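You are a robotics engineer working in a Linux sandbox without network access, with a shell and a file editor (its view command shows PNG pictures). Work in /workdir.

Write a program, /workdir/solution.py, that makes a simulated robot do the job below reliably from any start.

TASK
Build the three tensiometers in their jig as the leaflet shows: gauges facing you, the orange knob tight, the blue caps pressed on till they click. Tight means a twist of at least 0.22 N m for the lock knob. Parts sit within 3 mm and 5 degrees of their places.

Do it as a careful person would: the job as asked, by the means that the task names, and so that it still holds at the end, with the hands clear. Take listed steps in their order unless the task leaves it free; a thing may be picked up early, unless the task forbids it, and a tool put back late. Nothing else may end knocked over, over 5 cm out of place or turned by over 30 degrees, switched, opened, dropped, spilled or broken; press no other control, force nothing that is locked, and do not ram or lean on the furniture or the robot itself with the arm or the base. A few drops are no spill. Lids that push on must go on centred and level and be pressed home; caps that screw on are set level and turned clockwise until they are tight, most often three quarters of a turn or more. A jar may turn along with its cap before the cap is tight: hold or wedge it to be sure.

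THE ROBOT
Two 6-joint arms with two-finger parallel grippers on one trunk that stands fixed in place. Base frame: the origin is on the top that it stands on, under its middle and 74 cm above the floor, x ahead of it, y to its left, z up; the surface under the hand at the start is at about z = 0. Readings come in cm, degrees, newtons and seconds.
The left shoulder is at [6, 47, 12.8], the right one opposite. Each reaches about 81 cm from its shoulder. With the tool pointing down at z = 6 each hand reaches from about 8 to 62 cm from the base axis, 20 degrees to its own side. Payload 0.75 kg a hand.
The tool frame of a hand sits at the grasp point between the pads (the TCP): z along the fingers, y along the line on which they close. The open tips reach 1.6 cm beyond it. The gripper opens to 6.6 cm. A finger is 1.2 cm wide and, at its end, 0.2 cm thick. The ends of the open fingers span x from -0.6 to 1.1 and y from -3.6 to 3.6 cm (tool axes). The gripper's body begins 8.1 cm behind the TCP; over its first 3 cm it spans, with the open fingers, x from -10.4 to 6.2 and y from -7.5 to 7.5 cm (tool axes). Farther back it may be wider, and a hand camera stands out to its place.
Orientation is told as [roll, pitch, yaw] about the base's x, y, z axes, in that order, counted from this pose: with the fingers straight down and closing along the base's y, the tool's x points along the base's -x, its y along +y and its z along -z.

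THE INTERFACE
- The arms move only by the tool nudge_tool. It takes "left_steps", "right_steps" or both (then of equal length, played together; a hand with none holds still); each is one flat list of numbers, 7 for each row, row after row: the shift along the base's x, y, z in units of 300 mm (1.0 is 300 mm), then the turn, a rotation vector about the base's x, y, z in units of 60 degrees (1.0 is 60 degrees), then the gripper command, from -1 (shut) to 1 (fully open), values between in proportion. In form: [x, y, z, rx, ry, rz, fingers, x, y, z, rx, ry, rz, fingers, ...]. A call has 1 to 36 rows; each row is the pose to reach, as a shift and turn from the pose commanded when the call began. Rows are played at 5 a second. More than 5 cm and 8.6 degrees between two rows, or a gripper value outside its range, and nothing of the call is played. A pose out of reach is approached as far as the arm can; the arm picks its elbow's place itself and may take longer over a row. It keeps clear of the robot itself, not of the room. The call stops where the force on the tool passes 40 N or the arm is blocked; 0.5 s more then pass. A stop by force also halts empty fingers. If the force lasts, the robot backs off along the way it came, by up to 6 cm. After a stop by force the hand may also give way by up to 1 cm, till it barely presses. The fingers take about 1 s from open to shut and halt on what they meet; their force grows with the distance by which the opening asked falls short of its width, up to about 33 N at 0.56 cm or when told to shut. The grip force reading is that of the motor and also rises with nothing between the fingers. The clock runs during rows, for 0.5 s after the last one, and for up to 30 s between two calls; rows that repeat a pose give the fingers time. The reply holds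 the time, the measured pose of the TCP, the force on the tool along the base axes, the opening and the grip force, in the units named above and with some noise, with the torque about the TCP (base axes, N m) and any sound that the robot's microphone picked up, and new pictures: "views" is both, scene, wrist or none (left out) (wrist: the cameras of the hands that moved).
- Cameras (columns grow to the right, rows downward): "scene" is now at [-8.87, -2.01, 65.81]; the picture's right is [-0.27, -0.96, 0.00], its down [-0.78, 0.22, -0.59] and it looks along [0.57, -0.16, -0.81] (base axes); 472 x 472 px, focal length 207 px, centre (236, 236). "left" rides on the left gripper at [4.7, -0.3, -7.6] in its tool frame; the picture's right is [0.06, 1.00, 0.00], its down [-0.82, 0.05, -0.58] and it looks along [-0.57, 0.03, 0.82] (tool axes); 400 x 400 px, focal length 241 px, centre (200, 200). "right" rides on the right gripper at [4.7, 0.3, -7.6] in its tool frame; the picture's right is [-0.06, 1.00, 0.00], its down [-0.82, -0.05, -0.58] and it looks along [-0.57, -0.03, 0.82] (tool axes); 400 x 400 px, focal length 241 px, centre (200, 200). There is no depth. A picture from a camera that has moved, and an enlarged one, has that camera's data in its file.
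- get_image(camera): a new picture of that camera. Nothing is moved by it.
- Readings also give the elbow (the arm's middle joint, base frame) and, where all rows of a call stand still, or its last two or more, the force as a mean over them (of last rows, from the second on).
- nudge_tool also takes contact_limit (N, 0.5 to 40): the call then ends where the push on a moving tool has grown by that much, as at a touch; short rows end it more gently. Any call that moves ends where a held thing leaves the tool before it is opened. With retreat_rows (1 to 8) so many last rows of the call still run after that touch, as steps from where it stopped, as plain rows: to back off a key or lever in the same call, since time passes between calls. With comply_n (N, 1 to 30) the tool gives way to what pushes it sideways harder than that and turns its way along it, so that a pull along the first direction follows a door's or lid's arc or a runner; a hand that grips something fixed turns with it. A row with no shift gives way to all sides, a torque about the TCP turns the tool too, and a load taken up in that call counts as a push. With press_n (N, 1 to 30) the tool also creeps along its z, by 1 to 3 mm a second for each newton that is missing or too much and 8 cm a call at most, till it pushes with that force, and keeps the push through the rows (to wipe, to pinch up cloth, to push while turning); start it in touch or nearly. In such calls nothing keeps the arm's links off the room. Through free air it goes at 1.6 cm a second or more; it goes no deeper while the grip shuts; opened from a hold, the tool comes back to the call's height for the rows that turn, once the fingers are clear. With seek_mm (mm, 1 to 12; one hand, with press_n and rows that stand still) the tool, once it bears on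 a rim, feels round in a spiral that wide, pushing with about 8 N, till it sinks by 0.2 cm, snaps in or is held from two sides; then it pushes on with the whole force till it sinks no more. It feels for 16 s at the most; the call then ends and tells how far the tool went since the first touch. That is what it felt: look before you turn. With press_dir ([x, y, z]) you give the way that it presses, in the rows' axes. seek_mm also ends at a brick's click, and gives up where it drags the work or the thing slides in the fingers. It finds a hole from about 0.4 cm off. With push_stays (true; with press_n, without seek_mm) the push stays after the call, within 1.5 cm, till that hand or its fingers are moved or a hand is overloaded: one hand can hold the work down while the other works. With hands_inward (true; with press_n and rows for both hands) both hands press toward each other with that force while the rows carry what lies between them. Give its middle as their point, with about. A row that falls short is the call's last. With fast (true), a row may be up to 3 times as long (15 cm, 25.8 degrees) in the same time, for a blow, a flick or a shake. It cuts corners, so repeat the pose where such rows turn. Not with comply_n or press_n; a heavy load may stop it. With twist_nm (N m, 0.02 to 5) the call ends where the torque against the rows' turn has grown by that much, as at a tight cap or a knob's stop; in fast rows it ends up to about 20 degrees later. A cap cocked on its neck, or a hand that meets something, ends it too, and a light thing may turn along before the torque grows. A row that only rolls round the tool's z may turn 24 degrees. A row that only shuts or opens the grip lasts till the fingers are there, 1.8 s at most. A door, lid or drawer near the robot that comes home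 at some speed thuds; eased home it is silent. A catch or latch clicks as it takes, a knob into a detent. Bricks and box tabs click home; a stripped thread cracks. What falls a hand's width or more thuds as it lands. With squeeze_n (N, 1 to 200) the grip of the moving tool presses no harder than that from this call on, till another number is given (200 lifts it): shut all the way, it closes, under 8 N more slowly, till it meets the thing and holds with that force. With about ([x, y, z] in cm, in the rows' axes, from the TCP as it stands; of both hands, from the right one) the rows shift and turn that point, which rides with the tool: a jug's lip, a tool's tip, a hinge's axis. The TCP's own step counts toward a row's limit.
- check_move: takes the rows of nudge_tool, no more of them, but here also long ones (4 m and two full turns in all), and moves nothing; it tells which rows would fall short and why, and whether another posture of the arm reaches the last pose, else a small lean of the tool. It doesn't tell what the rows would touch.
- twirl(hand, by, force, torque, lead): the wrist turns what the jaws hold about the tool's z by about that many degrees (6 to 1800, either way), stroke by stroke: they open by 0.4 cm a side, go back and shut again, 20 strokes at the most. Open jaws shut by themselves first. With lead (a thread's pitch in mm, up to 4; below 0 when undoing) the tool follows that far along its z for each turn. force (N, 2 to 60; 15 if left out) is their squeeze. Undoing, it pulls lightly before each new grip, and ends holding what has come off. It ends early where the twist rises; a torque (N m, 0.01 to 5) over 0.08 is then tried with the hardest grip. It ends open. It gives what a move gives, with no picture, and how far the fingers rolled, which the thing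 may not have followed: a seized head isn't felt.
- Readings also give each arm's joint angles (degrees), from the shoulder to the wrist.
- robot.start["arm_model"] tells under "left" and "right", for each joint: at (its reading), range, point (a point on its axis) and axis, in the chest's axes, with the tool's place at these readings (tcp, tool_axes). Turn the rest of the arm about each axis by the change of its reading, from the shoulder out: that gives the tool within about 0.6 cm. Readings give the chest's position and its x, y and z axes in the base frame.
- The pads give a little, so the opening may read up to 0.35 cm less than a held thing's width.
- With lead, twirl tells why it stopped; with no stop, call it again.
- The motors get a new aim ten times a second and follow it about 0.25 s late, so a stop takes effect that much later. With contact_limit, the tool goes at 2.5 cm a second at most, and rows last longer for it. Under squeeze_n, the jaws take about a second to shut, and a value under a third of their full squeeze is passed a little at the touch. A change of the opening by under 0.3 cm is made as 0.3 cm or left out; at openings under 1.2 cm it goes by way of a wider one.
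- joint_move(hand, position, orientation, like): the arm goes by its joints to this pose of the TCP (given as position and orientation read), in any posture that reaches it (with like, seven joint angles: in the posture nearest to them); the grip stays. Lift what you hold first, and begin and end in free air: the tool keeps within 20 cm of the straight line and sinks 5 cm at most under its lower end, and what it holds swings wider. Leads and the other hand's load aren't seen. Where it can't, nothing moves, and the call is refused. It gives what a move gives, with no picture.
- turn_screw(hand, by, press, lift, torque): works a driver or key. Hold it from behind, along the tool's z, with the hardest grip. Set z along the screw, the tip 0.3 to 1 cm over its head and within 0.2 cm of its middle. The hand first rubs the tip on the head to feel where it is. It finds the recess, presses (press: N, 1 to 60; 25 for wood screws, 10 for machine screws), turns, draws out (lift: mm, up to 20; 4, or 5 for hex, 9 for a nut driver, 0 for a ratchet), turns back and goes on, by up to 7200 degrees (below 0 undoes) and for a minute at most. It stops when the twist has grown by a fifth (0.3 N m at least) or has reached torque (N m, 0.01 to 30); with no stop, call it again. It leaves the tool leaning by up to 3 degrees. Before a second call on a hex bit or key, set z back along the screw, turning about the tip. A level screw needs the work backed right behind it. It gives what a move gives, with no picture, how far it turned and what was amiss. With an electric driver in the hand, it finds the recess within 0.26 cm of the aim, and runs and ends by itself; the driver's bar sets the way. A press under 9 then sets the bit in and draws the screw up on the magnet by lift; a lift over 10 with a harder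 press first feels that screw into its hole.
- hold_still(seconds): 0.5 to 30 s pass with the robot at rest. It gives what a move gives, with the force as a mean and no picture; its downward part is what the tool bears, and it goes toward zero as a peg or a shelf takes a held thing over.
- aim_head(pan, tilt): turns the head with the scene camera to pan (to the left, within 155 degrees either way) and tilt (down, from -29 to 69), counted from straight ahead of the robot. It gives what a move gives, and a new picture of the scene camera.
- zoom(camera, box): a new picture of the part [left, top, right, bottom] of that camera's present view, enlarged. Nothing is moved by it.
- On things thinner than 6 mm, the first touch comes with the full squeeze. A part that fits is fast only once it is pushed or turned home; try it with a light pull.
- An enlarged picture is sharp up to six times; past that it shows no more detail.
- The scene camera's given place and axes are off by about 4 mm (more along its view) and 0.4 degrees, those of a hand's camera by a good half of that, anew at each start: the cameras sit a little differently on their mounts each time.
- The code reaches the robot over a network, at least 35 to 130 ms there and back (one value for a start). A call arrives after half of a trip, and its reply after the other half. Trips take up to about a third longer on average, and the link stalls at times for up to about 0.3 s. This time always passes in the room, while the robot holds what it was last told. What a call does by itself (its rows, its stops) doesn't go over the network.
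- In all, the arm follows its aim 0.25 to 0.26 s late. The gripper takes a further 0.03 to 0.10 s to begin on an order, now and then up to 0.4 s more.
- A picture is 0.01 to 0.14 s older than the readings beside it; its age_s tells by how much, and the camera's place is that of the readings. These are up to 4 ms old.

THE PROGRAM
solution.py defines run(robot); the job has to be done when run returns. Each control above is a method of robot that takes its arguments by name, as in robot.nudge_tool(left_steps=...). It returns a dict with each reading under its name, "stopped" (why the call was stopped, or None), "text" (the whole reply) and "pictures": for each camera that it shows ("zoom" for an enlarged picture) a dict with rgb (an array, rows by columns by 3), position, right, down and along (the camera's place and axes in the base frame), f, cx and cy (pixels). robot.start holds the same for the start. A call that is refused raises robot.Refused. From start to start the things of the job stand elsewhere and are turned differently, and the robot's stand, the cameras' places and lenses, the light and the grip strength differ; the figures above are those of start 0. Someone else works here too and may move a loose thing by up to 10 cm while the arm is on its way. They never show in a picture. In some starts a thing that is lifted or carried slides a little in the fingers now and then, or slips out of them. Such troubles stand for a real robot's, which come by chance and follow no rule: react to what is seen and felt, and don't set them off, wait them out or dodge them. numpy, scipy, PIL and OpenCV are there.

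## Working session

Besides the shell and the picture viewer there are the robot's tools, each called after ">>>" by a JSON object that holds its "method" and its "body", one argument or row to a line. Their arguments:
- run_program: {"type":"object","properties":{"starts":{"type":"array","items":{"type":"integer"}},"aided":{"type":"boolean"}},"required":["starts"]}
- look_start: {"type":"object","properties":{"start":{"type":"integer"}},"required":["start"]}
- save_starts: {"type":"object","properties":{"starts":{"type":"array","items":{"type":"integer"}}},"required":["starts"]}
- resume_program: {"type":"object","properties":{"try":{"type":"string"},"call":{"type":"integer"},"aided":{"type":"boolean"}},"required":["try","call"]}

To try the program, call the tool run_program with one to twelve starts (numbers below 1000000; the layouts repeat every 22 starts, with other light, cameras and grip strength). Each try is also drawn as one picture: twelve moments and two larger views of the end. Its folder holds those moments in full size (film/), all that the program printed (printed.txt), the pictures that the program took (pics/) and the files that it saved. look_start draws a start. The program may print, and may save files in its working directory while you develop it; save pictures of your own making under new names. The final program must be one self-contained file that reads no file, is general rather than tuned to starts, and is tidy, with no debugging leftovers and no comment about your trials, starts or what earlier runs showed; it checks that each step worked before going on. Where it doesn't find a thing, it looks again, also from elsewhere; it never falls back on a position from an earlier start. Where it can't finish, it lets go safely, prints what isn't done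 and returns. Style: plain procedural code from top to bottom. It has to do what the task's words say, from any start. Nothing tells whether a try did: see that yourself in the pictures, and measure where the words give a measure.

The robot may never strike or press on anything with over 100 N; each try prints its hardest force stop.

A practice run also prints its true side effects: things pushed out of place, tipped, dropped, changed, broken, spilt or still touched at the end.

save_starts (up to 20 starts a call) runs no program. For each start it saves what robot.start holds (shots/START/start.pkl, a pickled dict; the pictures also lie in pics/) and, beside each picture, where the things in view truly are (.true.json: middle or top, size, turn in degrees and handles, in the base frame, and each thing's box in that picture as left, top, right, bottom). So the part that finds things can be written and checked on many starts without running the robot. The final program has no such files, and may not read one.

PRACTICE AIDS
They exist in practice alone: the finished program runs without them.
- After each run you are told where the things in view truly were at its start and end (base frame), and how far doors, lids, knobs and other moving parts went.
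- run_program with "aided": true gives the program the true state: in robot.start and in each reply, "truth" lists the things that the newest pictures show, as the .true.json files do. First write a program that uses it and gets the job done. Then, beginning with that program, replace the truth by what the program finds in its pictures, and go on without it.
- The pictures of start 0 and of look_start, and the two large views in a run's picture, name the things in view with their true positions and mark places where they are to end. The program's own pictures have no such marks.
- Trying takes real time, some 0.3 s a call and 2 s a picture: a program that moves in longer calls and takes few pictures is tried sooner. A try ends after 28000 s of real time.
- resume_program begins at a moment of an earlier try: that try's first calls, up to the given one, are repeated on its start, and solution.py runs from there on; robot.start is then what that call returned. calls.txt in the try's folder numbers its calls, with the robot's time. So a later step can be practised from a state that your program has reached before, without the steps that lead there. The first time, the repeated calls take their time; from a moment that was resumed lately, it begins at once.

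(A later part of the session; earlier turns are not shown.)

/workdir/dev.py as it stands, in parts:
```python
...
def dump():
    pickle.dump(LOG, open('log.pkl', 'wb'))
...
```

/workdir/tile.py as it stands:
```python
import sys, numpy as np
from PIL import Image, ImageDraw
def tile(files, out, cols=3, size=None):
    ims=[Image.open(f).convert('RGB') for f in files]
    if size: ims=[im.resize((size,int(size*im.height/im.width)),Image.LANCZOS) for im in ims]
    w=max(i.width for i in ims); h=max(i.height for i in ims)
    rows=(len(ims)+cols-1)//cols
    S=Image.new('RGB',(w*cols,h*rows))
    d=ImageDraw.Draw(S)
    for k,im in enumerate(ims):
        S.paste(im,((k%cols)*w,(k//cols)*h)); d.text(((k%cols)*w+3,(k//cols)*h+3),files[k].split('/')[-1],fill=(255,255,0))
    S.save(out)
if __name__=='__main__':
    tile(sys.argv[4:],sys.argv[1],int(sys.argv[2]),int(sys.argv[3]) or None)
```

```bash
cd /workdir; P=runs/004_start0/pics; python3 tile.py tmp/a.png 5 0 $(ls $P/*_right.png | sed -n 2,16p) $(ls $P/*_left.png | tail -5); python3 tile.py tmp/b.png 4 480 $(ls $P/*_zoom.png | head -16); python3 -c "
import pickle
L=pickle.load(open('runs/004_start0/log.pkl','rb'))
for i in (4,11,65,73): print(L[i]['r']['text'][-400:] , '\n', L[i]['r']['text'][:200])
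print([round(l.get('real',0),1) for l in L])
print(L[2]['r'].keys()); print(L[17]['r'].keys())
"
```

```text
.0, 106.1, -12.2, 71.2, 79.6]
right_elbow: [7.41, -41.0, 42.8]
right hand out of reach, approached as far as the arm can: row 3 (row 3: the arm would meet the robot's body; short by 0.9 cm and 3.0 degrees)
right joints allow a turn about the tool's z of: [90.0, -250.0]
chest position: [-0.0, -0.02, 12.78]
chest axes: [[1.0, 0.0, 0.0], [0.0, 1.0, 0.0], [0.0, 0.0, 1.0]]
head pan, tilt: [-15.8, 53.8] 
 t: 6.1
left_position: [25.01, 29.86, 28.53]
left_orientation: [-0.4, -0.3, 0.4]
left_contact_force: [2.6, -4.3, 1.5]
left_wrist_torque: [-0.01, -0.06, 0.08]
left_finger_gap: 6.6
left_grip_force: 0.0
l
.4, 14.0, -39.1]
right_elbow: [-4.1, -57.41, 39.8]
right hand out of reach, approached as far as the arm can: row 1 (row 1: the arm can't take that pose from this posture; short by 0.6 cm and 2.0 degrees)
right joints allow a turn about the tool's z of: [140.0, -140.0]
chest position: [-0.0, -0.02, 12.78]
chest axes: [[1.0, 0.0, 0.0], [0.0, 1.0, 0.0], [0.0, 0.0, 1.0]]
head pan, tilt: [-15.8, 53.8] 
 t: 17.2
left_position: [24.97, 29.94, 28.45]
left_orientation: [-0.4, -0.3, 0.4]
left_contact_force: [1.5, -2.0, 0.8]
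left_wrist_torque: [0.04, -0.05, 0.07]
left_finger_gap: 6.6
left_grip_force: 0.0
l
[-2.1, 2.8, -3.2]
right_wrist_torque: [-0.06, -0.03, -0.11]
right_finger_gap: 6.6
right_grip_force: 0.0
right_joint angles: [-22.4, -26.9, 0.0, 106.3, 0.0, 101.2, -22.7]
right_elbow: [-1.69, -43.82, 42.21]
left joints allow a turn about the tool's z of: [220.0, -120.0]
chest position: [-0.0, -0.02, 12.78]
chest axes: [[1.0, 0.0, 0.0], [0.0, 1.0, 0.0], [0.0, 0.0, 1.0]]
head pan, tilt: [-15.8, 53.8] 
 t: 68.5
left_position: [15.82, 23.45, 15.26]
left_orientation: [0.2, -14.7, -27.4]
left_contact_force: [2.7, -3.9, 1.3]
left_wrist_torque: [0.08, 0.05, -0.04]
left_finger_gap: 6.6
left_grip_force: 0.0
 [-0.5, 2.1, -1.5]
right_wrist_torque: [-0.04, -0.02, -0.02]
right_finger_gap: 6.6
right_grip_force: 0.1
right_joint angles: [-22.5, -26.9, 0.0, 106.1, 0.0, 101.2, -22.7]
right_elbow: [-1.6, -43.78, 42.29]
left joints allow a turn about the tool's z of: [200.0, -140.0]
chest position: [-0.0, -0.02, 12.78]
chest axes: [[1.0, 0.0, 0.0], [0.0, 1.0, 0.0], [0.0, 0.0, 1.0]]
head pan, tilt: [-15.8, 53.8] 
 t: 76.7
left_position: [20.16, 2.32, 12.07]
left_orientation: [-1.0, -30.4, -55.4]
left_contact_force: [-0.7, 5.5, 0.6]
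left_wrist_torque: [-0.02, 0.0, -0.02]
left_finger_gap: 6.6
left_grip_force: 0.1
[0, 3.0, 2.6, 2.1, 1.9, 2.9, 2.8, 2.7, 2.4, 3.0, 1.8, 2.1, 3.9, 3.4, 2.3, 2.5, 5.4, 0.8, 0.5, 0.5, 0.4, 0.4, 1.2, 1.2, 1.3, 1.0, 1.0, 0.8, 0.6, 1.1, 0.7, 0.6, 0.6, 0.6, 0.5, 0.6, 1.4, 1.0, 0.9, 0.6, 0.7, 0.6, 0.7, 1.4, 0.8, 0.7, 0.7, 0.7, 0.6, 0.8, 1.0, 3.1, 2.9, 0.5, 1.9, 0.6, 3.0, 0.6, 2.5, 0.6, 1.7, 0.6, 2.3, 3.1, 0.7, 1.6, 0.6, 3.4, 0.7, 4.9, 0.7, 2.9, 0.6, 3.4, 0.8, 3.6, 0.7, 3.3, 1.9, 0.7, 0.6, 0.7]
dict_keys(['stopped', 'text', 't', 'left_position', 'left_orientation', 'left_contact_force', 'left_wrist_torque', 'left_finger_gap', 'left_grip_force', 'left_joint angles', 'left_elbow', 'right_position', 'right_orientation', 'right_contact_force', 'right_wrist_torque', 'right_finger_gap', 'right_grip_force', 'right_joint angles', 'right_elbow', "right joints allow a turn about the tool's z of", 'chest position', 'chest axes', 'head pan, tilt', 'truth', 'pictures'])
dict_keys(['stopped', 'text', '4.00 times; it has an f, cx and cy of its own', 'truth', 'pictures'])
```

View /workdir/tmp/a.png

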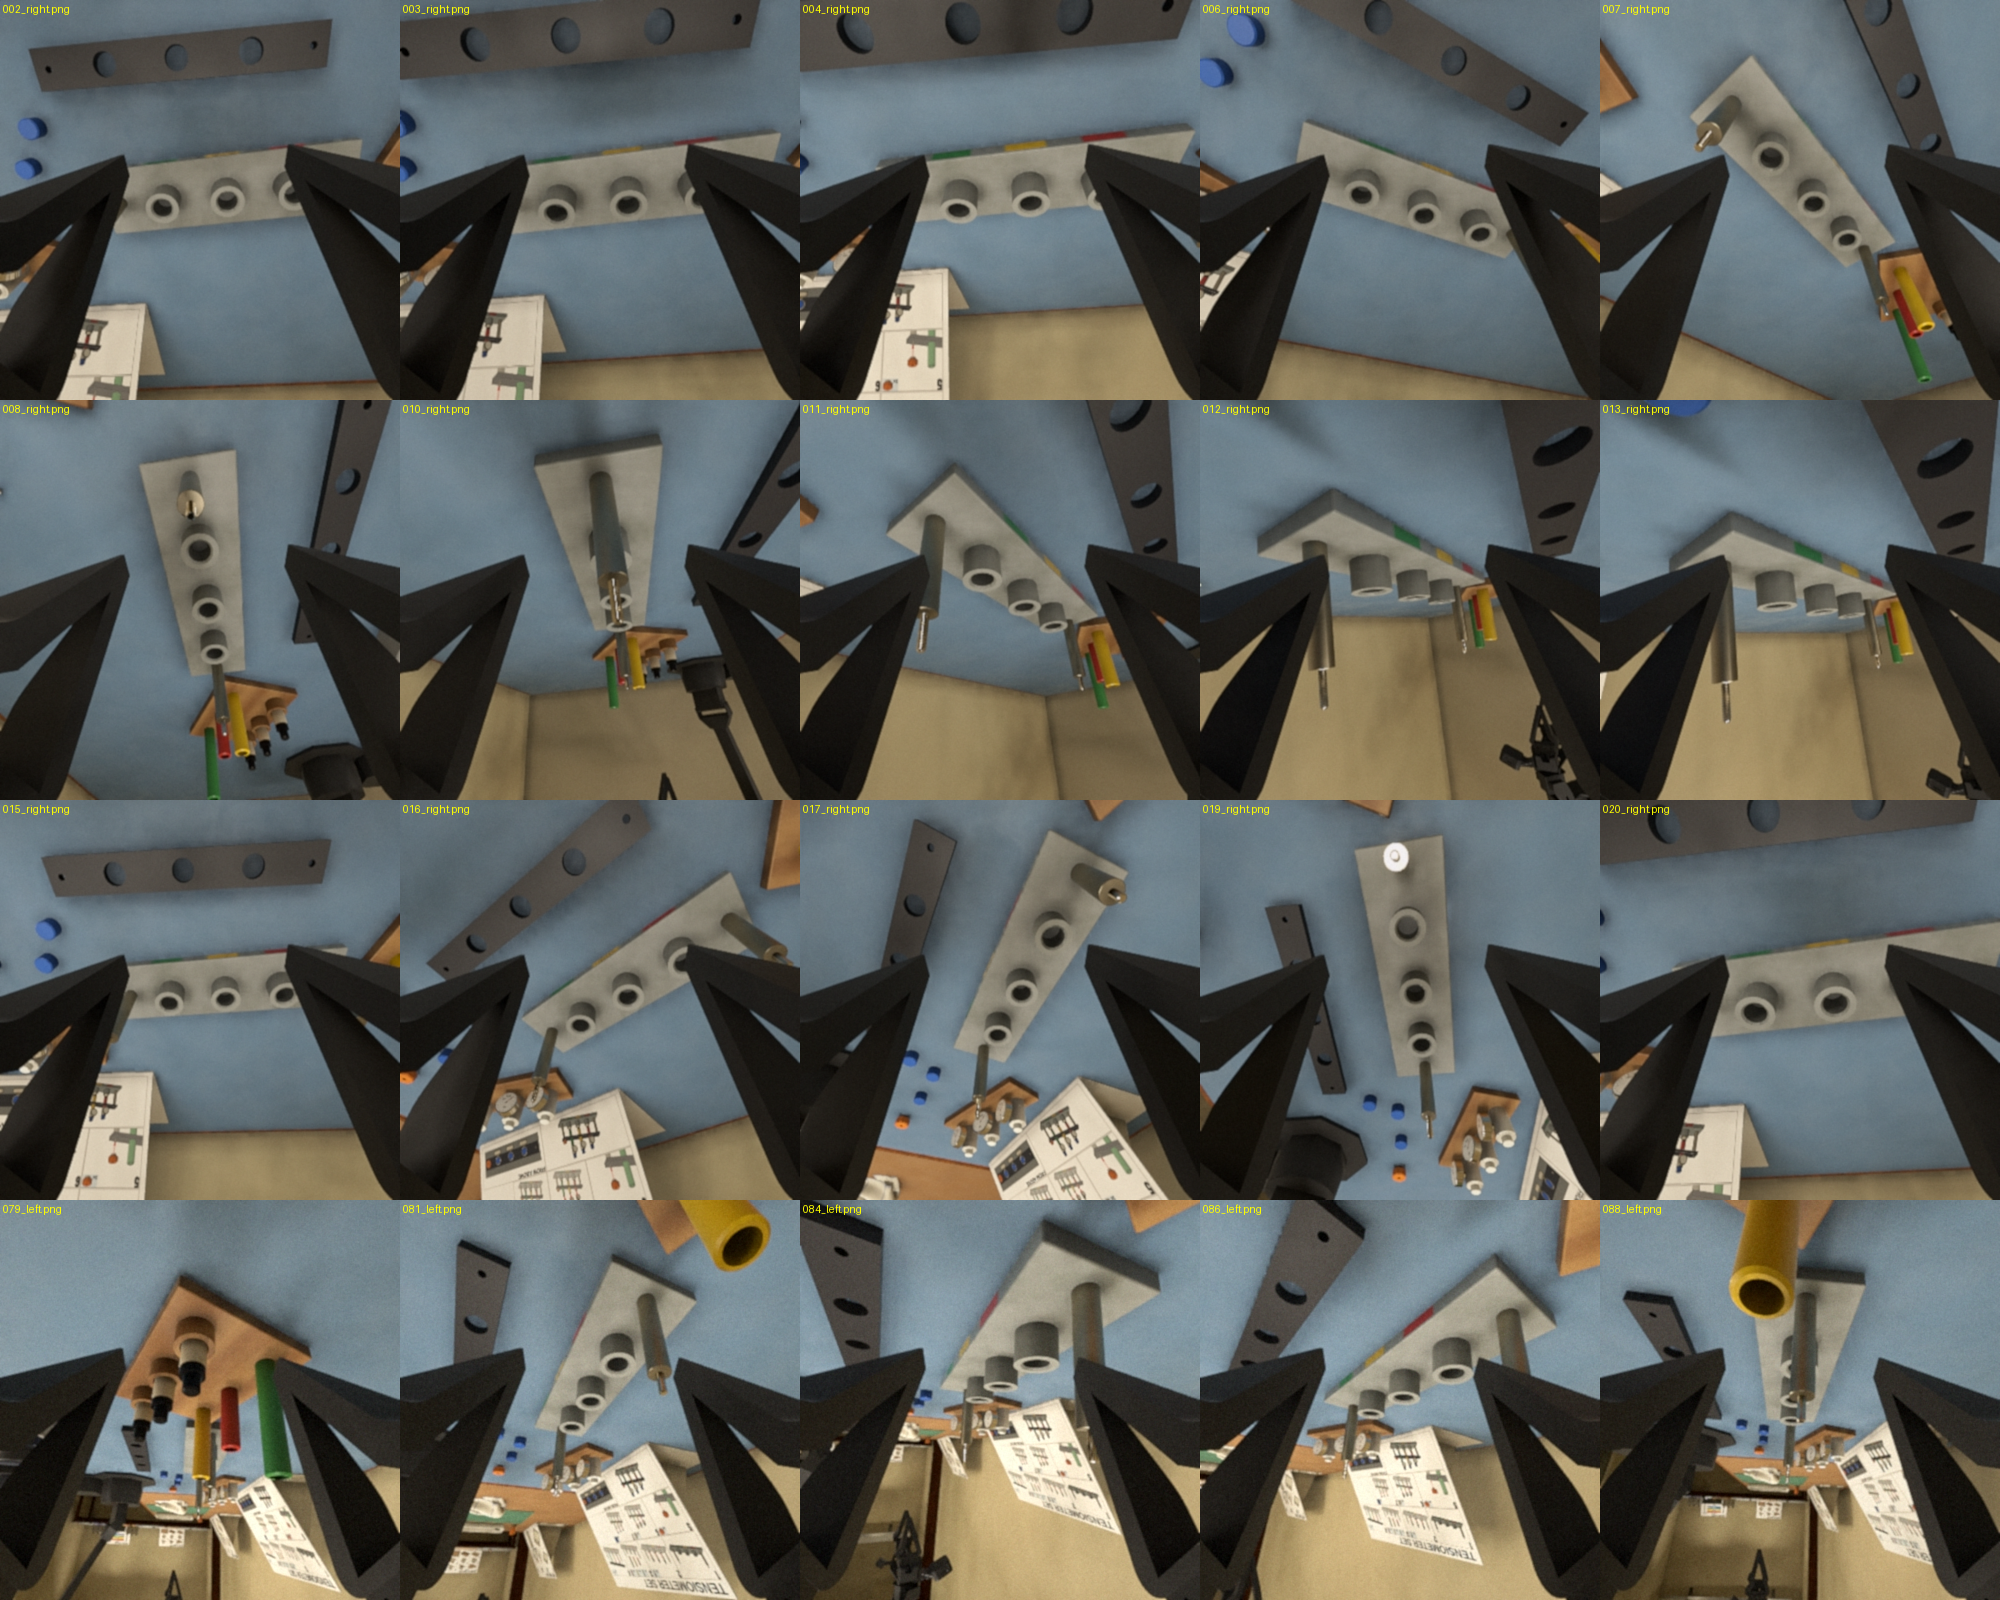

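View /workdir/tmp/b.png

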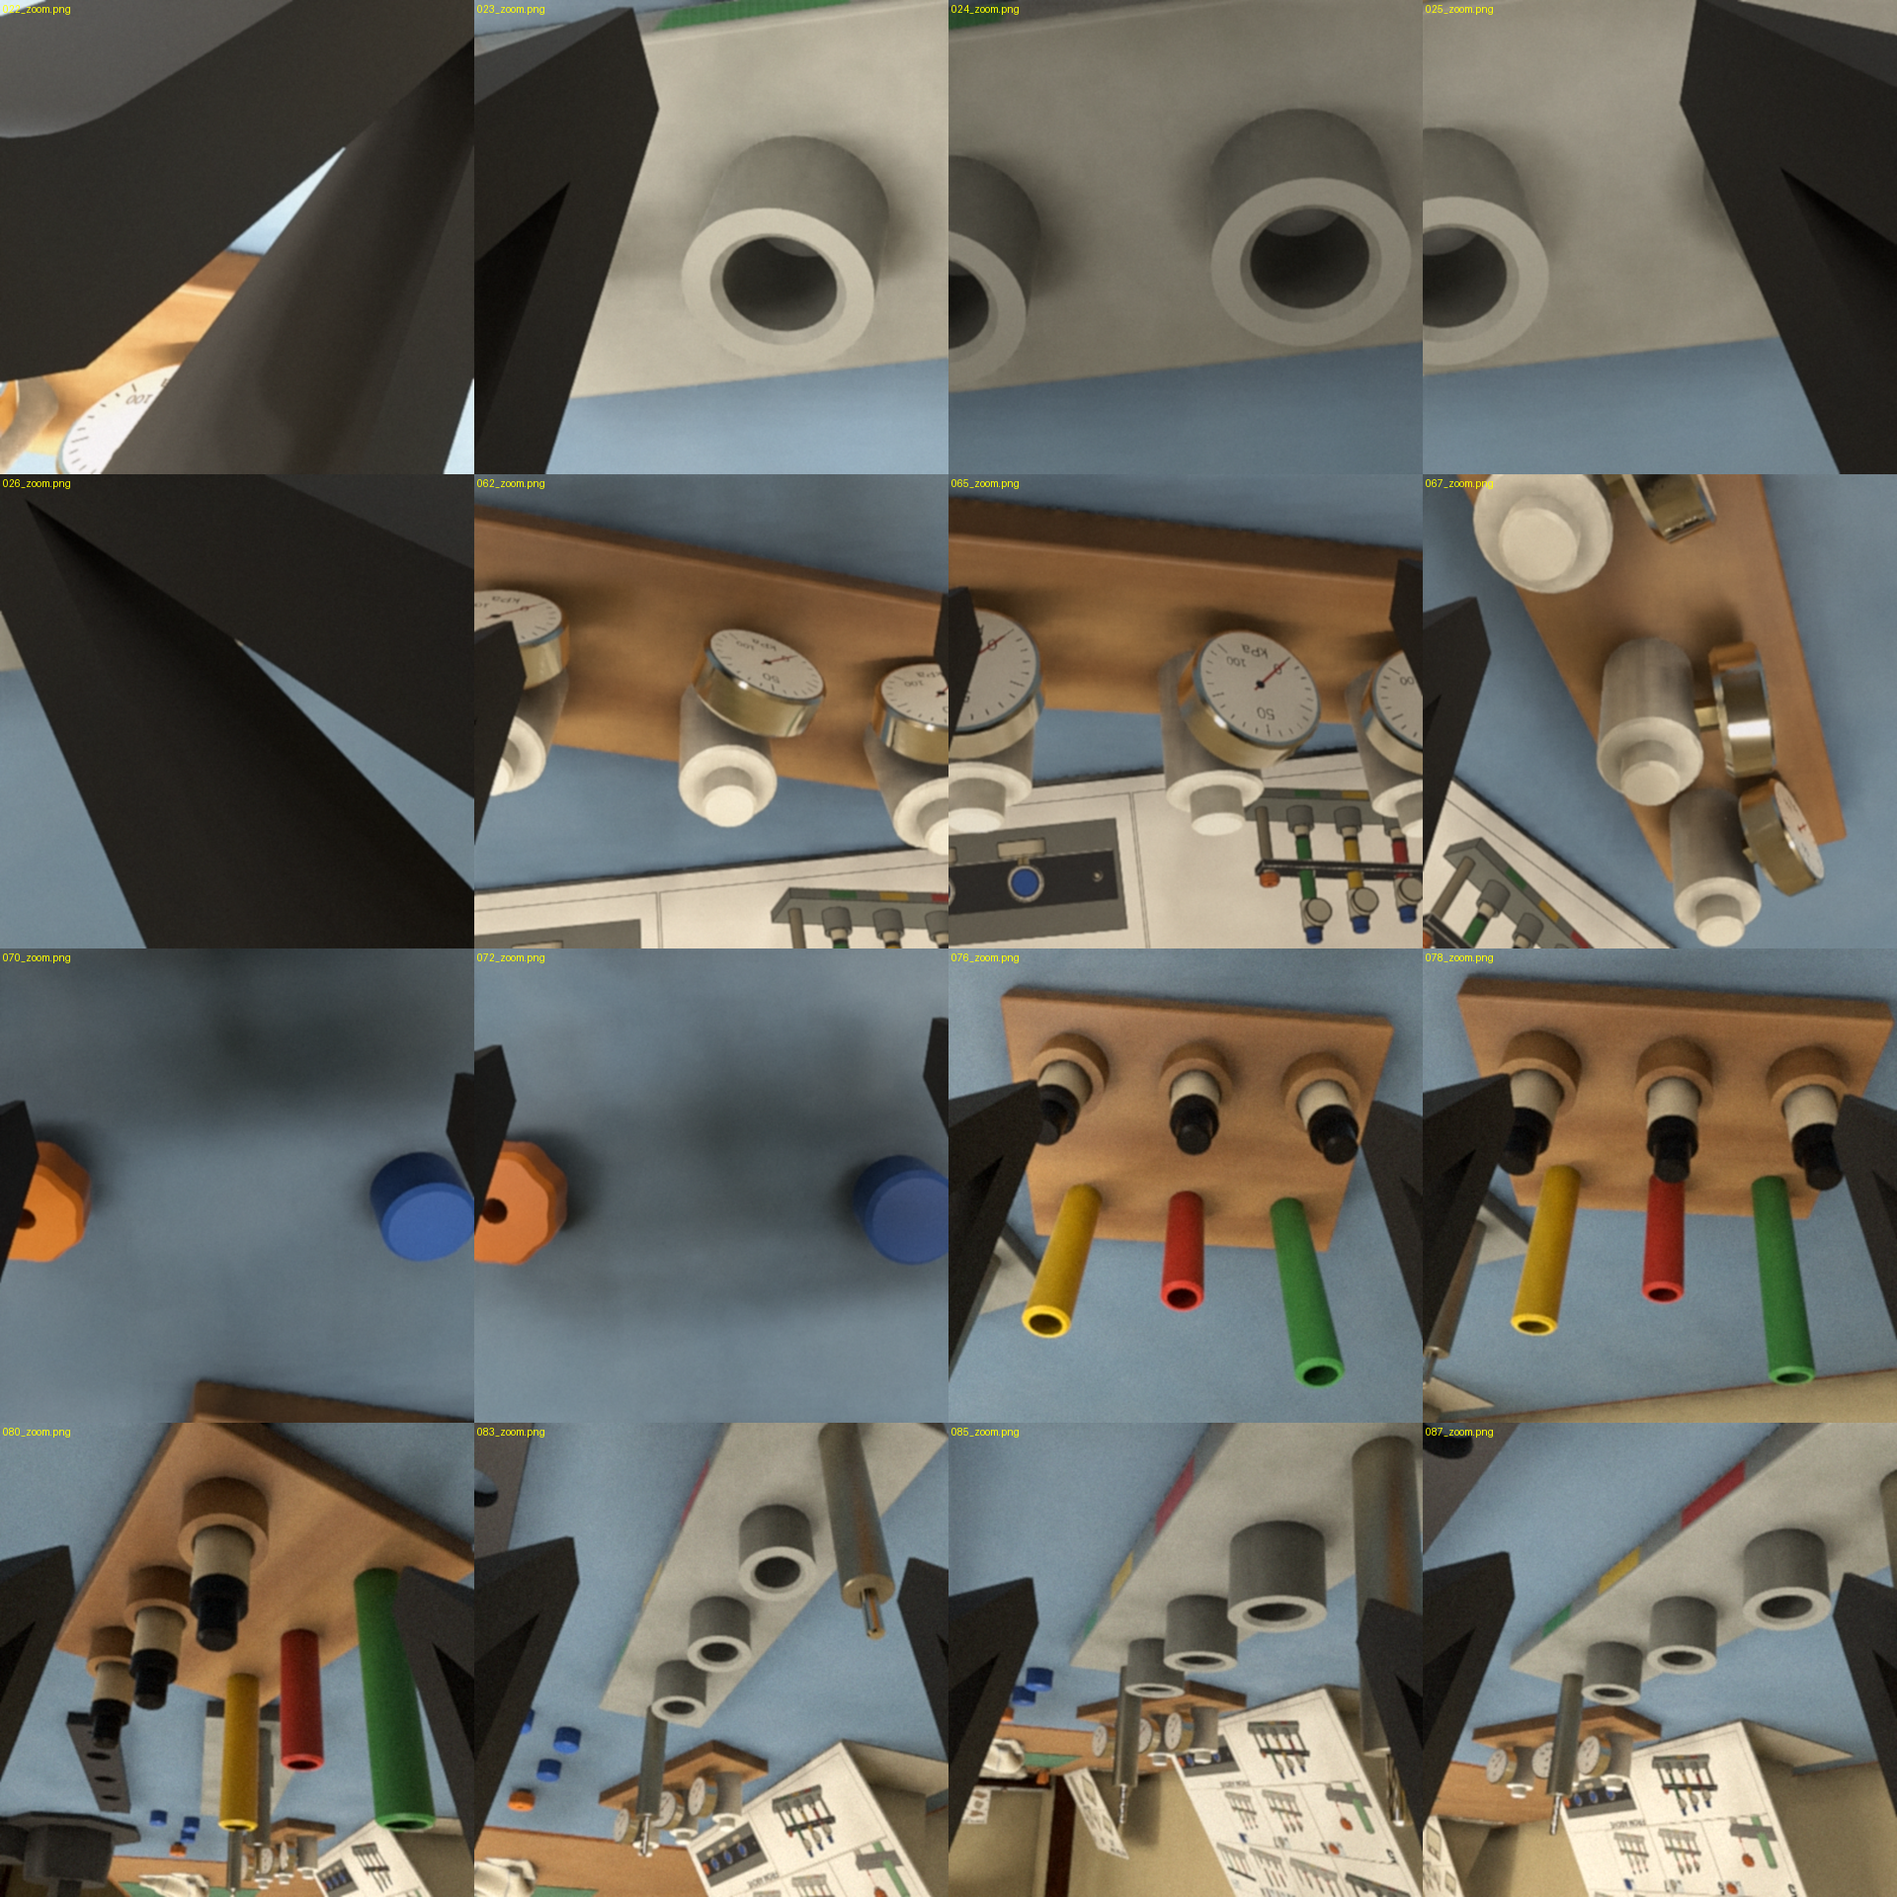

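```bash
cd /workdir; cat > vis.py <<'EOF'
import numpy as np, cv2
from scipy.spatial.transform import Rotation as Rot

Z = np.array([0., 0., 1.])

def turn(rotvec):
    return Rot.from_rotvec(rotvec).as_matrix()

def frame(R=np.eye(3), p=(0, 0, 0)):
    T = np.eye(4); T[:3, :3] = R; T[:3, 3] = p
    return T

def standing(x, y, z, yaw=0.):
    return frame(turn(Z * yaw), (x, y, z))

def inv(T):
    return frame(T[:3, :3].T, -T[:3, :3].T @ T[:3, 3])

def apply(T, P):
    return np.asarray(P, float) @ T[:3, :3].T + T[:3, 3]

def nudged(T, d):
    return frame(turn(d[3:]) @ T[:3, :3], T[:3, 3] + d[:3])

def gap(A, B):
    return np.r_[A[:3, 3] - B[:3, 3], Rot.from_matrix(A[:3, :3] @ B[:3, :3].T).as_rotvec()]

def rod(r, z0, z1, at=(0, 0), bore=0., rings=None, sides=True, base=np.eye(4)):
    """A cylinder or tube along z; rings are the (radius, z) of its visible circles."""
    return dict(kind='rod', T=base @ frame(p=(at[0], at[1], 0)), r=r, z=(z0, z1), bore=bore, sides=sides,
                rings=[(r, z0), (r, z1)] if rings is None else rings)

def block(lo, hi, edges=True, base=np.eye(4)):
    return dict(kind='block', T=base, lo=np.array(lo, float), hi=np.array(hi, float), edges=edges)

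def outline(shape, eye, step):
    P, D, K = [], [], []
    def line(T, a, b):
        n = max(2, int(np.linalg.norm(b - a) / step))
        P.append(apply(T, a + np.outer((np.arange(n) + .5) / n, b - a)))
        D.append(np.tile(T[:3, :3] @ (b - a) / np.linalg.norm(b - a), (n, 1)))
    for s in shape:
        T = s['T']
        if s['kind'] == 'rod':
            for r, z in s['rings']:
                n = max(10, int(2 * np.pi * r / step))
                a = np.arange(n) * 2 * np.pi / n
                P.append(apply(T, np.c_[r * np.cos(a), r * np.sin(a), np.full(n, z)]))
                D.append(np.c_[-np.sin(a), np.cos(a), np.zeros(n)] @ T[:3, :3].T)
            e = apply(inv(T), eye)
            if s['sides']:
                for sign in (-1, 1):
                    a = np.arctan2(e[1], e[0]) + sign * np.arccos(min(1, s['r'] / np.hypot(e[0], e[1])))
                    line(T, *[np.array([s['r'] * np.cos(a), s['r'] * np.sin(a), z]) for z in s['z']])
        elif s['edges']:
            for k in range(3):
                for i in (0, 1):
                    for j in (0, 1):
                        a = s['lo'].copy()
                        a[k - 1] = (s['lo'], s['hi'])[i][k - 1]; a[k - 2] = (s['lo'], s['hi'])[j][k - 2]
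                        b = a.copy(); b[k] = s['hi'][k]
                        line(T, a, b)
    K = np.concatenate([np.full(len(p), k) for k, p in enumerate(P)])
    return np.vstack(P), np.vstack(D), K

def hidden(P, eye, shape, grow=-0.02):
    """Which of the points P the shape hides from the eye (all in the shape's frame)."""
    out = np.zeros(len(P), bool)
    for s in shape:
        Ti = inv(s['T']); e = apply(Ti, eye); d = apply(Ti, P) - e
        d[np.abs(d) < 1e-9] = 1e-9
        if s['kind'] == 'block':
            a, b = (s['lo'] - grow - e) / d, (s['hi'] + grow - e) / d
            t0, t1 = np.minimum(a, b).max(1), np.maximum(a, b).min(1)
            out |= np.maximum(t0, 0) < np.minimum(t1, 1)
            continue
        A = d[:, 0] ** 2 + d[:, 1] ** 2; mid = -(d[:, :2] @ e[:2]) / A
        def half(r): return np.sqrt(np.maximum(mid ** 2 - (e[:2] @ e[:2] - r * r) / A, 0))
        a, b = (s['z'][0] - grow - e[2]) / d[:, 2], (s['z'][1] + grow - e[2]) / d[:, 2]
        h = half(s['r'] + grow)
        t0 = np.maximum(np.maximum(np.minimum(a, b), mid - h), 0)
        t1 = np.minimum(np.minimum(np.maximum(a, b), mid + h), 1)
        hit = t0 < t1
        if s['bore']:
            h = half(s['bore'] - grow)
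            hit &= (t0 < mid - h) | (t1 > mid + h)
        out |= hit
    return out

def cam_frame(pic):
    U, _, Vt = np.linalg.svd(np.c_[pic['right'], pic['down'], pic['along']])
    return frame(U @ Vt, pic['position'])

def project(pic, C, P):
    Q = apply(inv(C), P)
    return pic['f'] * Q[..., :2] / np.maximum(Q[..., 2:], 1e-3) + [pic['cx'] - .5, pic['cy'] - .5]

def prepared(pic):
    if 'im' not in pic:
        pic['im'] = cv2.GaussianBlur(np.log(pic['rgb'].astype(np.float32) + 25), (0, 0), 0.7)
    return pic['im']

def profiles(pic, uv, n, reach):
    """Edge strength along each normal, in half pixels from -reach to reach."""
    s = np.arange(-2 * reach - 2, 2 * reach + 3) / 2
    t = np.c_[-n[:, 1], n[:, 0]]
    acc = 0
    for k in (-1.5, 0, 1.5):
        g = (uv + k * t)[:, None] + s[None, :, None] * n[:, None]
        acc = acc + cv2.remap(prepared(pic), g[..., 0].astype('f4'), g[..., 1].astype('f4'), cv2.INTER_CUBIC, borderMode=cv2.BORDER_REPLICATE) / 3
    return np.linalg.norm(acc[:, 2:] - acc[:, :-2], axis=2)

def nearest_edges(pic, uv, n, reach):
    g = profiles(pic, uv, n, reach)
    s = np.arange(-2 * reach, 2 * reach + 1) / 2
    mid = g[:, 1:-1]
    peak = (mid >= g[:, :-2]) & (mid > g[:, 2:]) & (mid > 0.035)
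    score = np.where(peak, np.sqrt(mid) * np.exp(-(s / (0.8 * reach)) ** 2), 0)
    k = score.argmax(1); i = np.arange(len(k))
    a, b, c = g[i, k], g[i, k + 1], g[i, k + 2]
    off = s[k] + 0.25 * (a - c) / np.minimum(a - 2 * b + c, -1e-6)
    return np.where(score[i, k] > 0, off, 0), np.where(score[i, k] > 0, b, 0)

def samples(pic, C, shape, T, blockers, px=4.):
    eye = apply(inv(T), C[:3, 3])
    P, D, K = outline(shape, eye, px * np.linalg.norm(eye) / pic['f'])
    W = apply(T, P); D = D @ T[:3, :3].T
    uv = project(pic, C, W)
    ok = (uv.min(1) > 4) & (uv.max(1) < pic['rgb'].shape[0] - 5) & (apply(inv(C), W)[:, 2] > 1)
    for other, To, grow in blockers:
        ok[ok] &= ~hidden(apply(inv(To), W[ok]), apply(inv(To), C[:3, 3]), other, grow)
    t = project(pic, C, W + 0.01 * D) - uv
    n = np.c_[t[:, 1], -t[:, 0]] / (np.linalg.norm(t, axis=1, keepdims=True) + 1e-12)
    return W, uv, n, ok, K

def draw(pic, C, bodies, extra=(), scale=2):
    im = cv2.resize(pic['rgb'], None, fx=scale, fy=scale, interpolation=cv2.INTER_CUBIC)
    bl = [(s, T, -0.02) for s, T in bodies] + list(extra)
    for s, T in bodies:
        W, uv, n, ok, K = samples(pic, C, s, T, bl)
        for u in uv[ok]:
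            cv2.circle(im, tuple(np.round(((u + .5) * scale - .5) * 16).astype(int)), 12, (255, 0, 255), -1, cv2.LINE_AA, 4)
    return im
EOF
cat > tmp/geo1.py <<'EOF'
import sys; sys.path.insert(0,'/workdir')
from vis import *
import pickle
from PIL import Image
L=pickle.load(open('runs/004_start0/log.pkl','rb'))
L3=None
def jig(g):
    s=[block((-g['w'],-g['l'],0),(g['w'],g['l'],g['h']))]
    for k in(-1,0,1):
        s.append(rod(g['so'],g['h'],g['sh'],at=(g['sx'],k*g['pitch']),bore=g['si'],rings=[(g['so'],g['h']),(g['so'],g['sh']),(g['sc'],g['sh'])]))
    for k,top in((1,g['pl']),(-1,g['pr'])):
        s.append(rod(g['po'],g['h'],g['ph'],at=(g['sx'],k*g['py'])))
        s.append(rod(g['pin'],g['ph'],top,at=(g['sx'],k*g['py']),rings=[(g['pin'],top)]))
    return s
g=dict(w=4,l=15,h=1.5,so=1.8,sh=4.3,si=1.15,sc=1.35,pitch=6.5,sx=0,pl=11,pr=12,po=.8,ph=9.6,py=13,pin=.3)
if __name__=='__main__':
    ims=[]
    for i in (79,2,6,8,9,69):
        p=list(L[i]['r']['pictures'].values())[0]
        ims.append(cv2.resize(draw(p,cam_frame(p),[(jig(g),standing(30.4,-13,0))]),(660,660),interpolation=cv2.INTER_AREA))
    Image.fromarray(np.vstack([np.hstack(ims[:3]),np.hstack(ims[3:])])).save('tmp/a.png')
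EOF
python3 tmp/geo1.py
```

```text
(no output)
```

View /workdir/tmp/a.png

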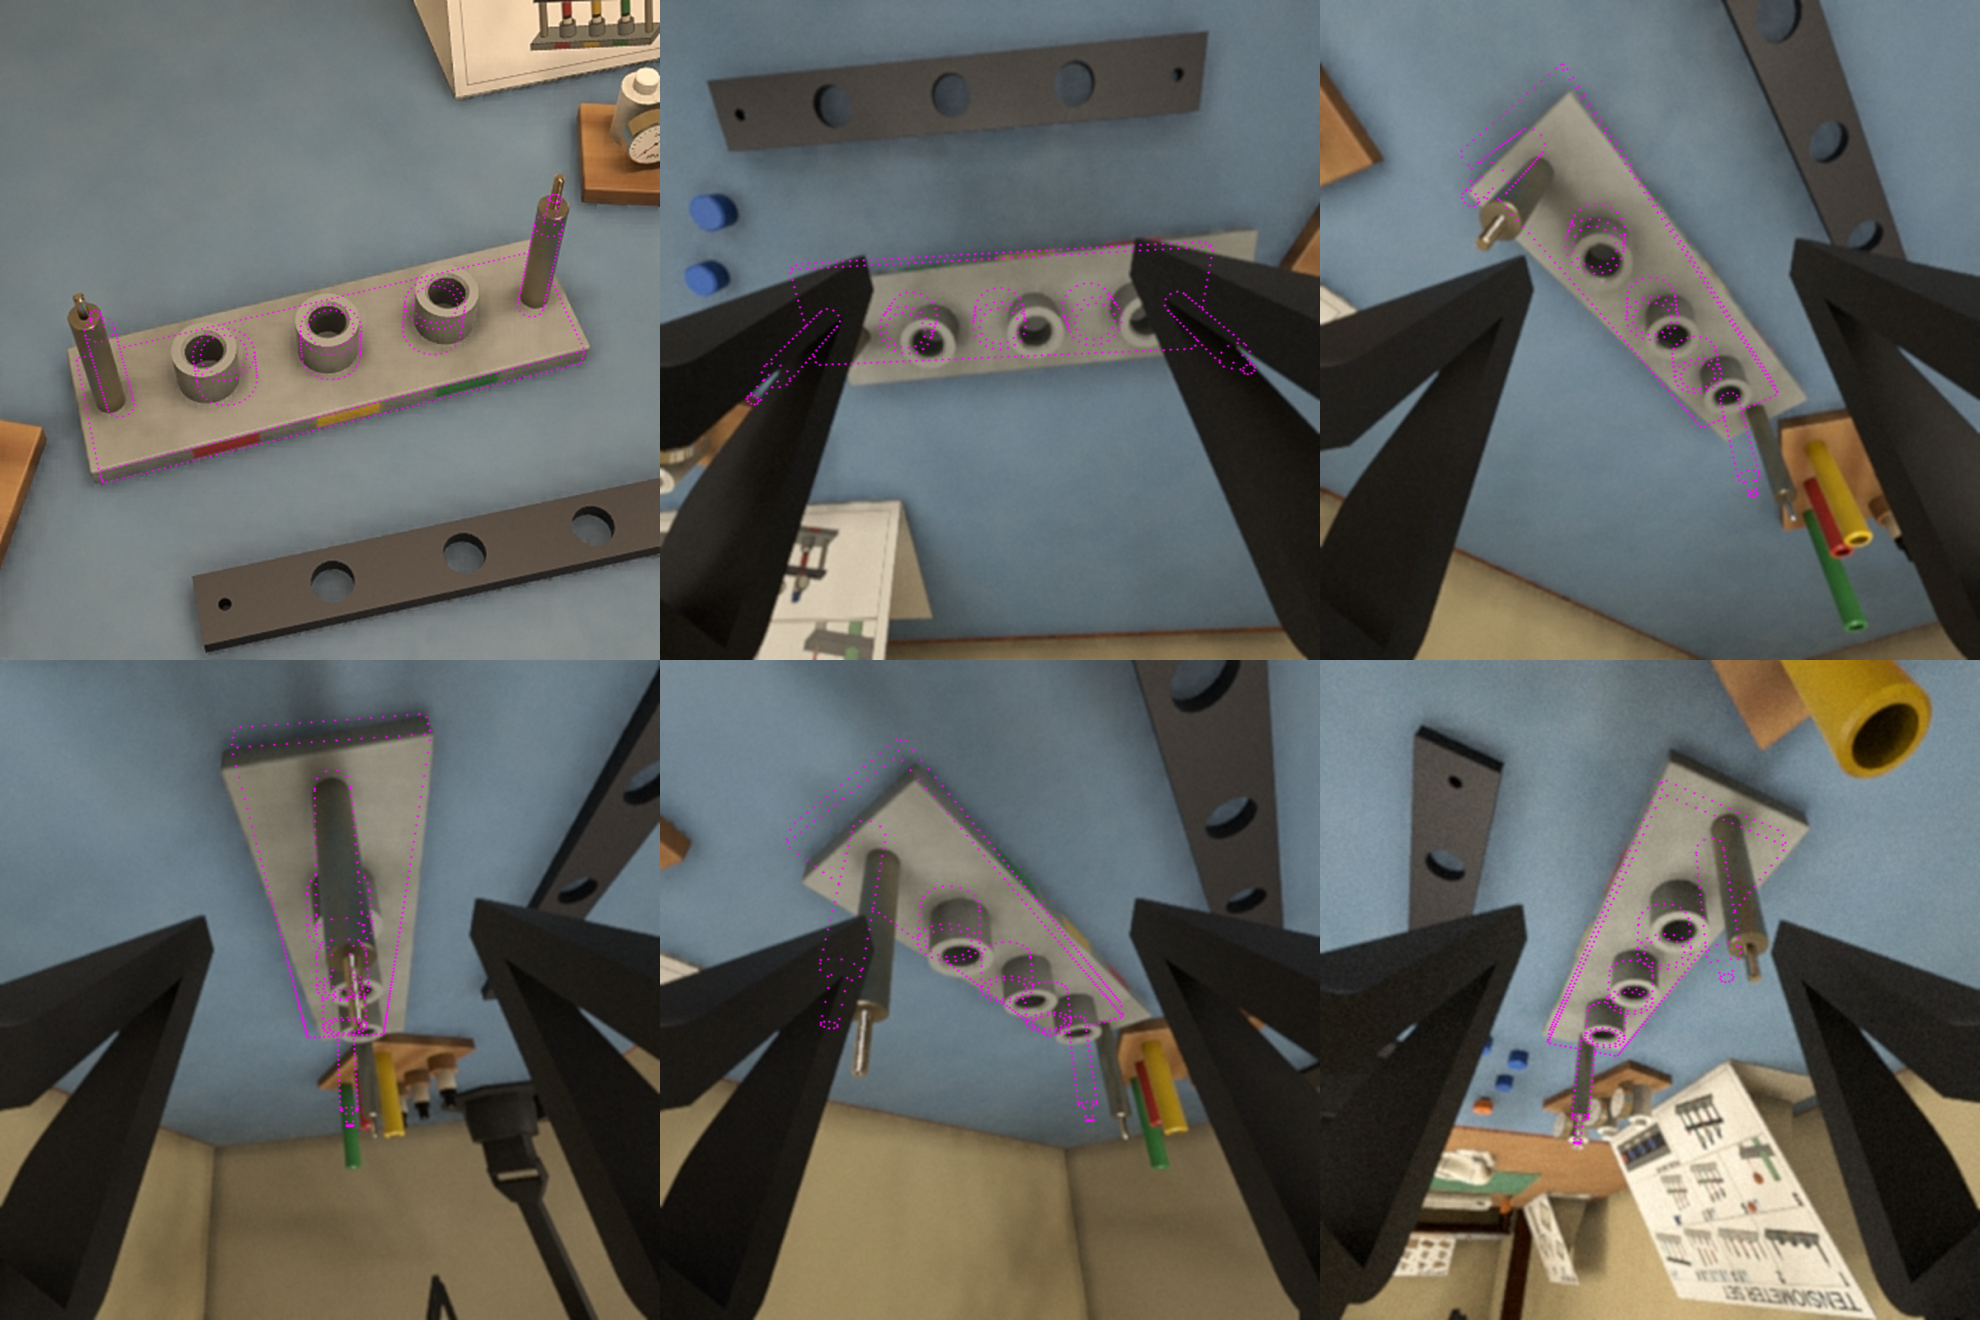

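```bash
cd /workdir; cat > tmp/ba.py <<'EOF'
import sys; sys.path.insert(0,'/workdir')
from vis import *
import pickle
from PIL import Image
def jac(pic,C,W,n):
    Q=apply(inv(C),W); z=Q[:,2:]
    g=pic['f']*np.c_[n/z,-(n*Q[:,:2]).sum(1,keepdims=True)/z**2]
    return g@C[:3,:3].T
def meas(pic,C,bodies,reach,px=4.):
    bl=[(s,T,-0.02) for s,T in bodies]
    out=[]
    for s,T in bodies:
        W,uv,n,ok,K=samples(pic,C,s,T,bl,px)
        if 'mask' in pic:
            ii=np.clip(np.round(uv).astype(int),0,pic['mask'].shape[0]-1); ok&=~pic['mask'][ii[:,1],ii[:,0]]
        if ok.sum()==0: out.append((W[ok],np.zeros((0,3)),np.zeros(0),np.zeros(0),ok)); continue
        r,st=nearest_edges(pic,uv[ok],n[ok],reach)
        out.append((W[ok],jac(pic,C,W[ok],n[ok]),r,st,ok))
    return out
def wts(r,st,reach):
    return np.minimum(st/0.15,1)/(1+(r/max(0.4,reach*0.3))**2)
def fitcam(pic,C0,bodies,sched=(16,12,8,8,5,3,3,2),Cp=None,sig=(1,1,1,.08,.08,.08)):
    C=C0; Cp=C0 if Cp is None else Cp; I=np.diag(1/np.array(sig)**2)
    for reach in sched:
        m=meas(pic,C,bodies,reach); W,G,r,st=[np.concatenate([x[k] for x in m]) for k in range(4)]
        J=-np.c_[G,np.cross(W-C[:3,3],G)]; w=wts(r,st,reach)/max(1,reach/3)**2
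        d=np.linalg.solve(J.T@(J*w[:,None])+I,J.T@(w*r)-I@gap(C,Cp)); C=nudged(C,d)
    return C,(np.minimum(st/0.15,1)*np.exp(-(r/0.7)**2)).sum()/max(len(r),1)
def coarse(pic,C0,bodies,n=12,seed=0):
    rng=np.random.default_rng(seed); best=None
    for k in range(n):
        C,s=fitcam(pic,nudged(C0,np.r_[0,0,0,rng.normal(0,.05,3)]*(k>0)),bodies,Cp=C0)
        if best is None or s>best[1]: best=C,s
    return best
def ba(views,build,g,free,sched=(6,4,3,2,2,2),fixcam=(),sig=(1,1,1,.08,.08,.08)):
    for reach in sched:
        nf=len(free); N=nf+6*len(views); H=np.eye(N)*1e-3; H[:nf,:nf]+=np.eye(nf)*4; b=np.zeros(N)
        B=build(g); Bs=[build({**g,k:g[k]+1e-5}) for k in free]
        for i,v in enumerate(views):
            pic,C=v['pic'],v['C']; m=meas(pic,C,B,reach); sl=slice(nf+6*i,nf+6*i+6); tot=0;cnt=0
            for bi,(W,G,r,st,ok) in enumerate(m):
                if len(r)==0: continue
                J=np.zeros((len(r),N)); J[:,sl]=-np.c_[G,np.cross(W-C[:3,3],G)]
                for k,B2 in enumerate(Bs):
                    W2=samples(pic,C,*B2[bi],[])[0]
                    if len(W2)==len(ok): J[:,k]=((W2[ok]-W)*G).sum(1)/1e-5
                w=wts(r,st,reach); H+=J.T@(J*w[:,None]); b+=J.T@(w*r); tot+=(np.minimum(st/0.15,1)*np.exp(-(r/0.7)**2)).sum(); cnt+=len(r)
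            v['score']=tot/max(cnt,1)
            I=np.diag(1/np.array(v.get('sig',sig))**2); H[sl,sl]+=I; b[sl]-=I@gap(C,v['C0'])
        d=np.linalg.solve(H,b)
        for k,x in zip(free,d): g[k]+=x
        for i,v in enumerate(views): v['C']=nudged(v['C'],d[nf+6*i:nf+6*i+6])
    sd=np.sqrt(np.diag(np.linalg.inv(H)))
    print({k:(round(float(g[k]),3),round(float(s),3)) for k,s in zip(free,sd)})
def fmask(L,hand):
    a=np.array([l['r']['pictures'][hand]['rgb'].max(2) for l in L if hand in l['r'].get('pictures',{})])
    m=(np.percentile(a,80,axis=0)<85).astype('u1')
    return cv2.dilate(m,np.ones((7,7),'u1'))>0
def loadviews(L):
    M={h:fmask(L,h) for h in('left','right')}; V={}; last=None
    for l in L:
        if 'left_position' in l['r']: last=l['r']
        for c,p in l['r'].get('pictures',{}).items():
            cam=l['args']['camera'] if c=='zoom' else c
            if cam!='scene':
                n=p['rgb'].shape[0]; f0=L[0]['r']['pictures'][cam]['f']; s=p['f']/f0
                p['mask']=cv2.warpAffine(M[cam].astype('u1'),np.array([[s,0,p['cx']-200*s],[0,s,p['cy']-200*s]]),(n,n))>0
            V[l['n'],c]=dict(pic=p,C=cam_frame(p),C0=cam_frame(p),cam=cam,r=last,n=l['n'])
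    return V
def sheet(views,bodies,out='tmp/a.png',cols=4,size=480):
    ims=[cv2.resize(draw(v['pic'],v['C'],bodies),(size,size),interpolation=cv2.INTER_AREA) for v in views]
    while len(ims)%cols: ims.append(0*ims[0])
    Image.fromarray(np.vstack([np.hstack(ims[i:i+cols]) for i in range(0,len(ims),cols)])).save(out)
EOF
cat > tmp/geo2.py <<'EOF'
from ba import *
from geo1 import jig,g
L=pickle.load(open('runs/004_start0/log.pkl','rb')); V=loadviews(L)
g.update(w=4.5,l=15.5,h=1.6,pitch=7,py=13.5,ph=10,pl=11.5,pr=12.5,x=30.8,y=-12.7,yaw=0,bx=15.5,by=-15.7,byaw=np.radians(-3),bl=15,bw=2,bh=1.2,br=1.3,bp=.4)
def bar(g):
    s=[block((-g['bw'],-g['bl'],0),(g['bw'],g['bl'],g['bh']))]
    for y,r in [(-g['py'],g['bp']),(-g['pitch'],g['br']),(0,g['br']),(g['pitch'],g['br']),(g['py'],g['bp'])]:
        s.append(rod(r,g['bh'],g['bh'],at=(0,y),rings=[(r,g['bh'])],sides=False))
    return s
build=lambda g:[(jig(g),standing(g['x'],g['y'],0,g['yaw'])),(bar(g),standing(g['bx'],g['by'],0,g['byaw']))]
sv=[V[79,'zoom'],V[80,'zoom']]
for v in sv: v['sig']=(.2,.2,.2,.004,.004,.004)
ba(sv,build,g,['x','y','yaw','w','l','pitch','py','sh','ph','br','so'],sched=(10,8,6,4,3))
views=[V[i,'right'] for i in range(2,17)]+[V[i,'left'] for i in (69,71,73,75)]
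for v in views:
    v['C'],s=coarse(v['pic'],v['C0'],build(g)); print(v['n'],round(s,2),np.round(gap(v['C'],v['C0'])*[1,1,1,57.3,57.3,57.3],2))
for i in (18,19): V[i,'zoom']['C']=V[16,'right']['C']; V[i,'zoom']['C0']=V[16,'right']['C'];V[i,'zoom']['sig']=(.1,.1,.1,.005,.005,.005)
free=['x','y','yaw','w','l','h','pitch','py','sh','ph','br','so','sc','sx','pl','pr','po','pin','bp','byaw']
ba(sv+views+[V[18,'zoom'],V[19,'zoom']],build,g,free)
print([round(v['score'],2) for v in sv+views])
sheet(sv+views[:7]+views[8:9]+views[-6:-2]+[V[18,'zoom'],V[19,'zoom']],build(g))
pickle.dump((g,[(v['n'],v['cam'],v['C'],v['C0'],v['score']) for v in views]),open('tmp/geo2.pkl','wb'))
EOF
time python3 tmp/geo2.py
```

```text
{'x': (30.35, 0.03), 'y': (-12.536, 0.028), 'yaw': (-0.005, 0.001), 'w': (4.362, 0.01), 'l': (15.214, 0.027), 'pitch': (7.181, 0.015), 'py': (13.281, 0.024), 'sh': (4.053, 0.021), 'ph': (10.529, 0.05), 'br': (1.234, 0.021), 'so': (1.628, 0.009)}
2 0.38 [ 0.89 -1.03  0.26 -0.39  2.93 -3.96]
3 0.31 [ 0.78  1.6   0.15  0.47  2.73 -4.08]
4 0.23 [ 0.66  1.36  0.24  1.52  2.49 -3.98]
5 0.46 [ 0.83 -0.89  0.31  0.12  3.07 -4.23]
6 0.45 [ 0.37 -0.5  -0.07 -0.34  2.35 -4.42]
7 0.37 [ 0.02 -0.52 -0.27 -0.19  1.64 -4.47]
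8 0.32 [-0.3   0.7  -0.17  0.81  2.3  -4.  ]
9 0.32 [ 0.13 -0.37  0.06  0.21  2.91 -3.52]
10 0.45 [ 0.32 -0.09  0.22  2.03  4.36 -2.81]
11 0.33 [ 0.21  0.14  0.09  1.6   4.26 -3.11]
12 0.36 [ 0.45 -1.1   0.06  0.3   1.78 -3.92]
13 0.32 [ 0.78  1.37  0.16  0.51  2.27 -4.09]
14 0.26 [ 0.76  1.52 -0.12  0.35  2.12 -4.31]
15 0.3 [ 0.56  1.11 -0.39  0.8   2.51 -4.29]
16 0.29 [ 0.66  1.57  0.1   0.44  2.47 -4.2 ]
69 0.36 [-0.45 -0.93  0.31  0.09 -0.37  0.83]
71 0.31 [-0.84 -0.54  0.33 -0.09 -0.87  0.58]
73 0.35 [-0.98 -0.81 -0.03 -0.73 -0.97  0.3 ]
75 0.39 [-0.09  0.32 -0.25 -0.08  0.19  0.85]
{'x': (30.441, 0.015), 'y': (-12.387, 0.033), 'yaw': (-0.005, 0.002), 'w': (4.43, 0.005), 'l': (15.402, 0.014), 'h': (1.37, 0.009), 'pitch': (7.324, 0.009), 'py': (13.46, 0.012), 'sh': (3.885, 0.014), 'ph': (10.357, 0.02), 'br': (1.156, 0.007), 'so': (1.706, 0.006), 'sc': (1.394, 0.008), 'sx': (0.025, 0.008), 'pl': (11.42, 0.031), 'pr': (12.319, 0.024), 'po': (0.853, 0.004), 'pin': (0.271, 0.008), 'bp': (0.15, 0.014), 'byaw': (-0.062, 0.002)}
[np.float64(0.62), np.float64(0.5), np.float64(0.48), np.float64(0.32), np.float64(0.29), np.float64(0.52), np.float64(0.51), np.float64(0.47), np.float64(0.39), np.float64(0.47), np.float64(0.51), np.float64(0.39), np.float64(0.49), np.float64(0.32), np.float64(0.28), np.float64(0.32), np.float64(0.34), np.float64(0.5), np.float64(0.42), np.float64(0.52), np.float64(0.38)]
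real	0m22.519s
user	0m29.044s
sys	0m0.208s
```

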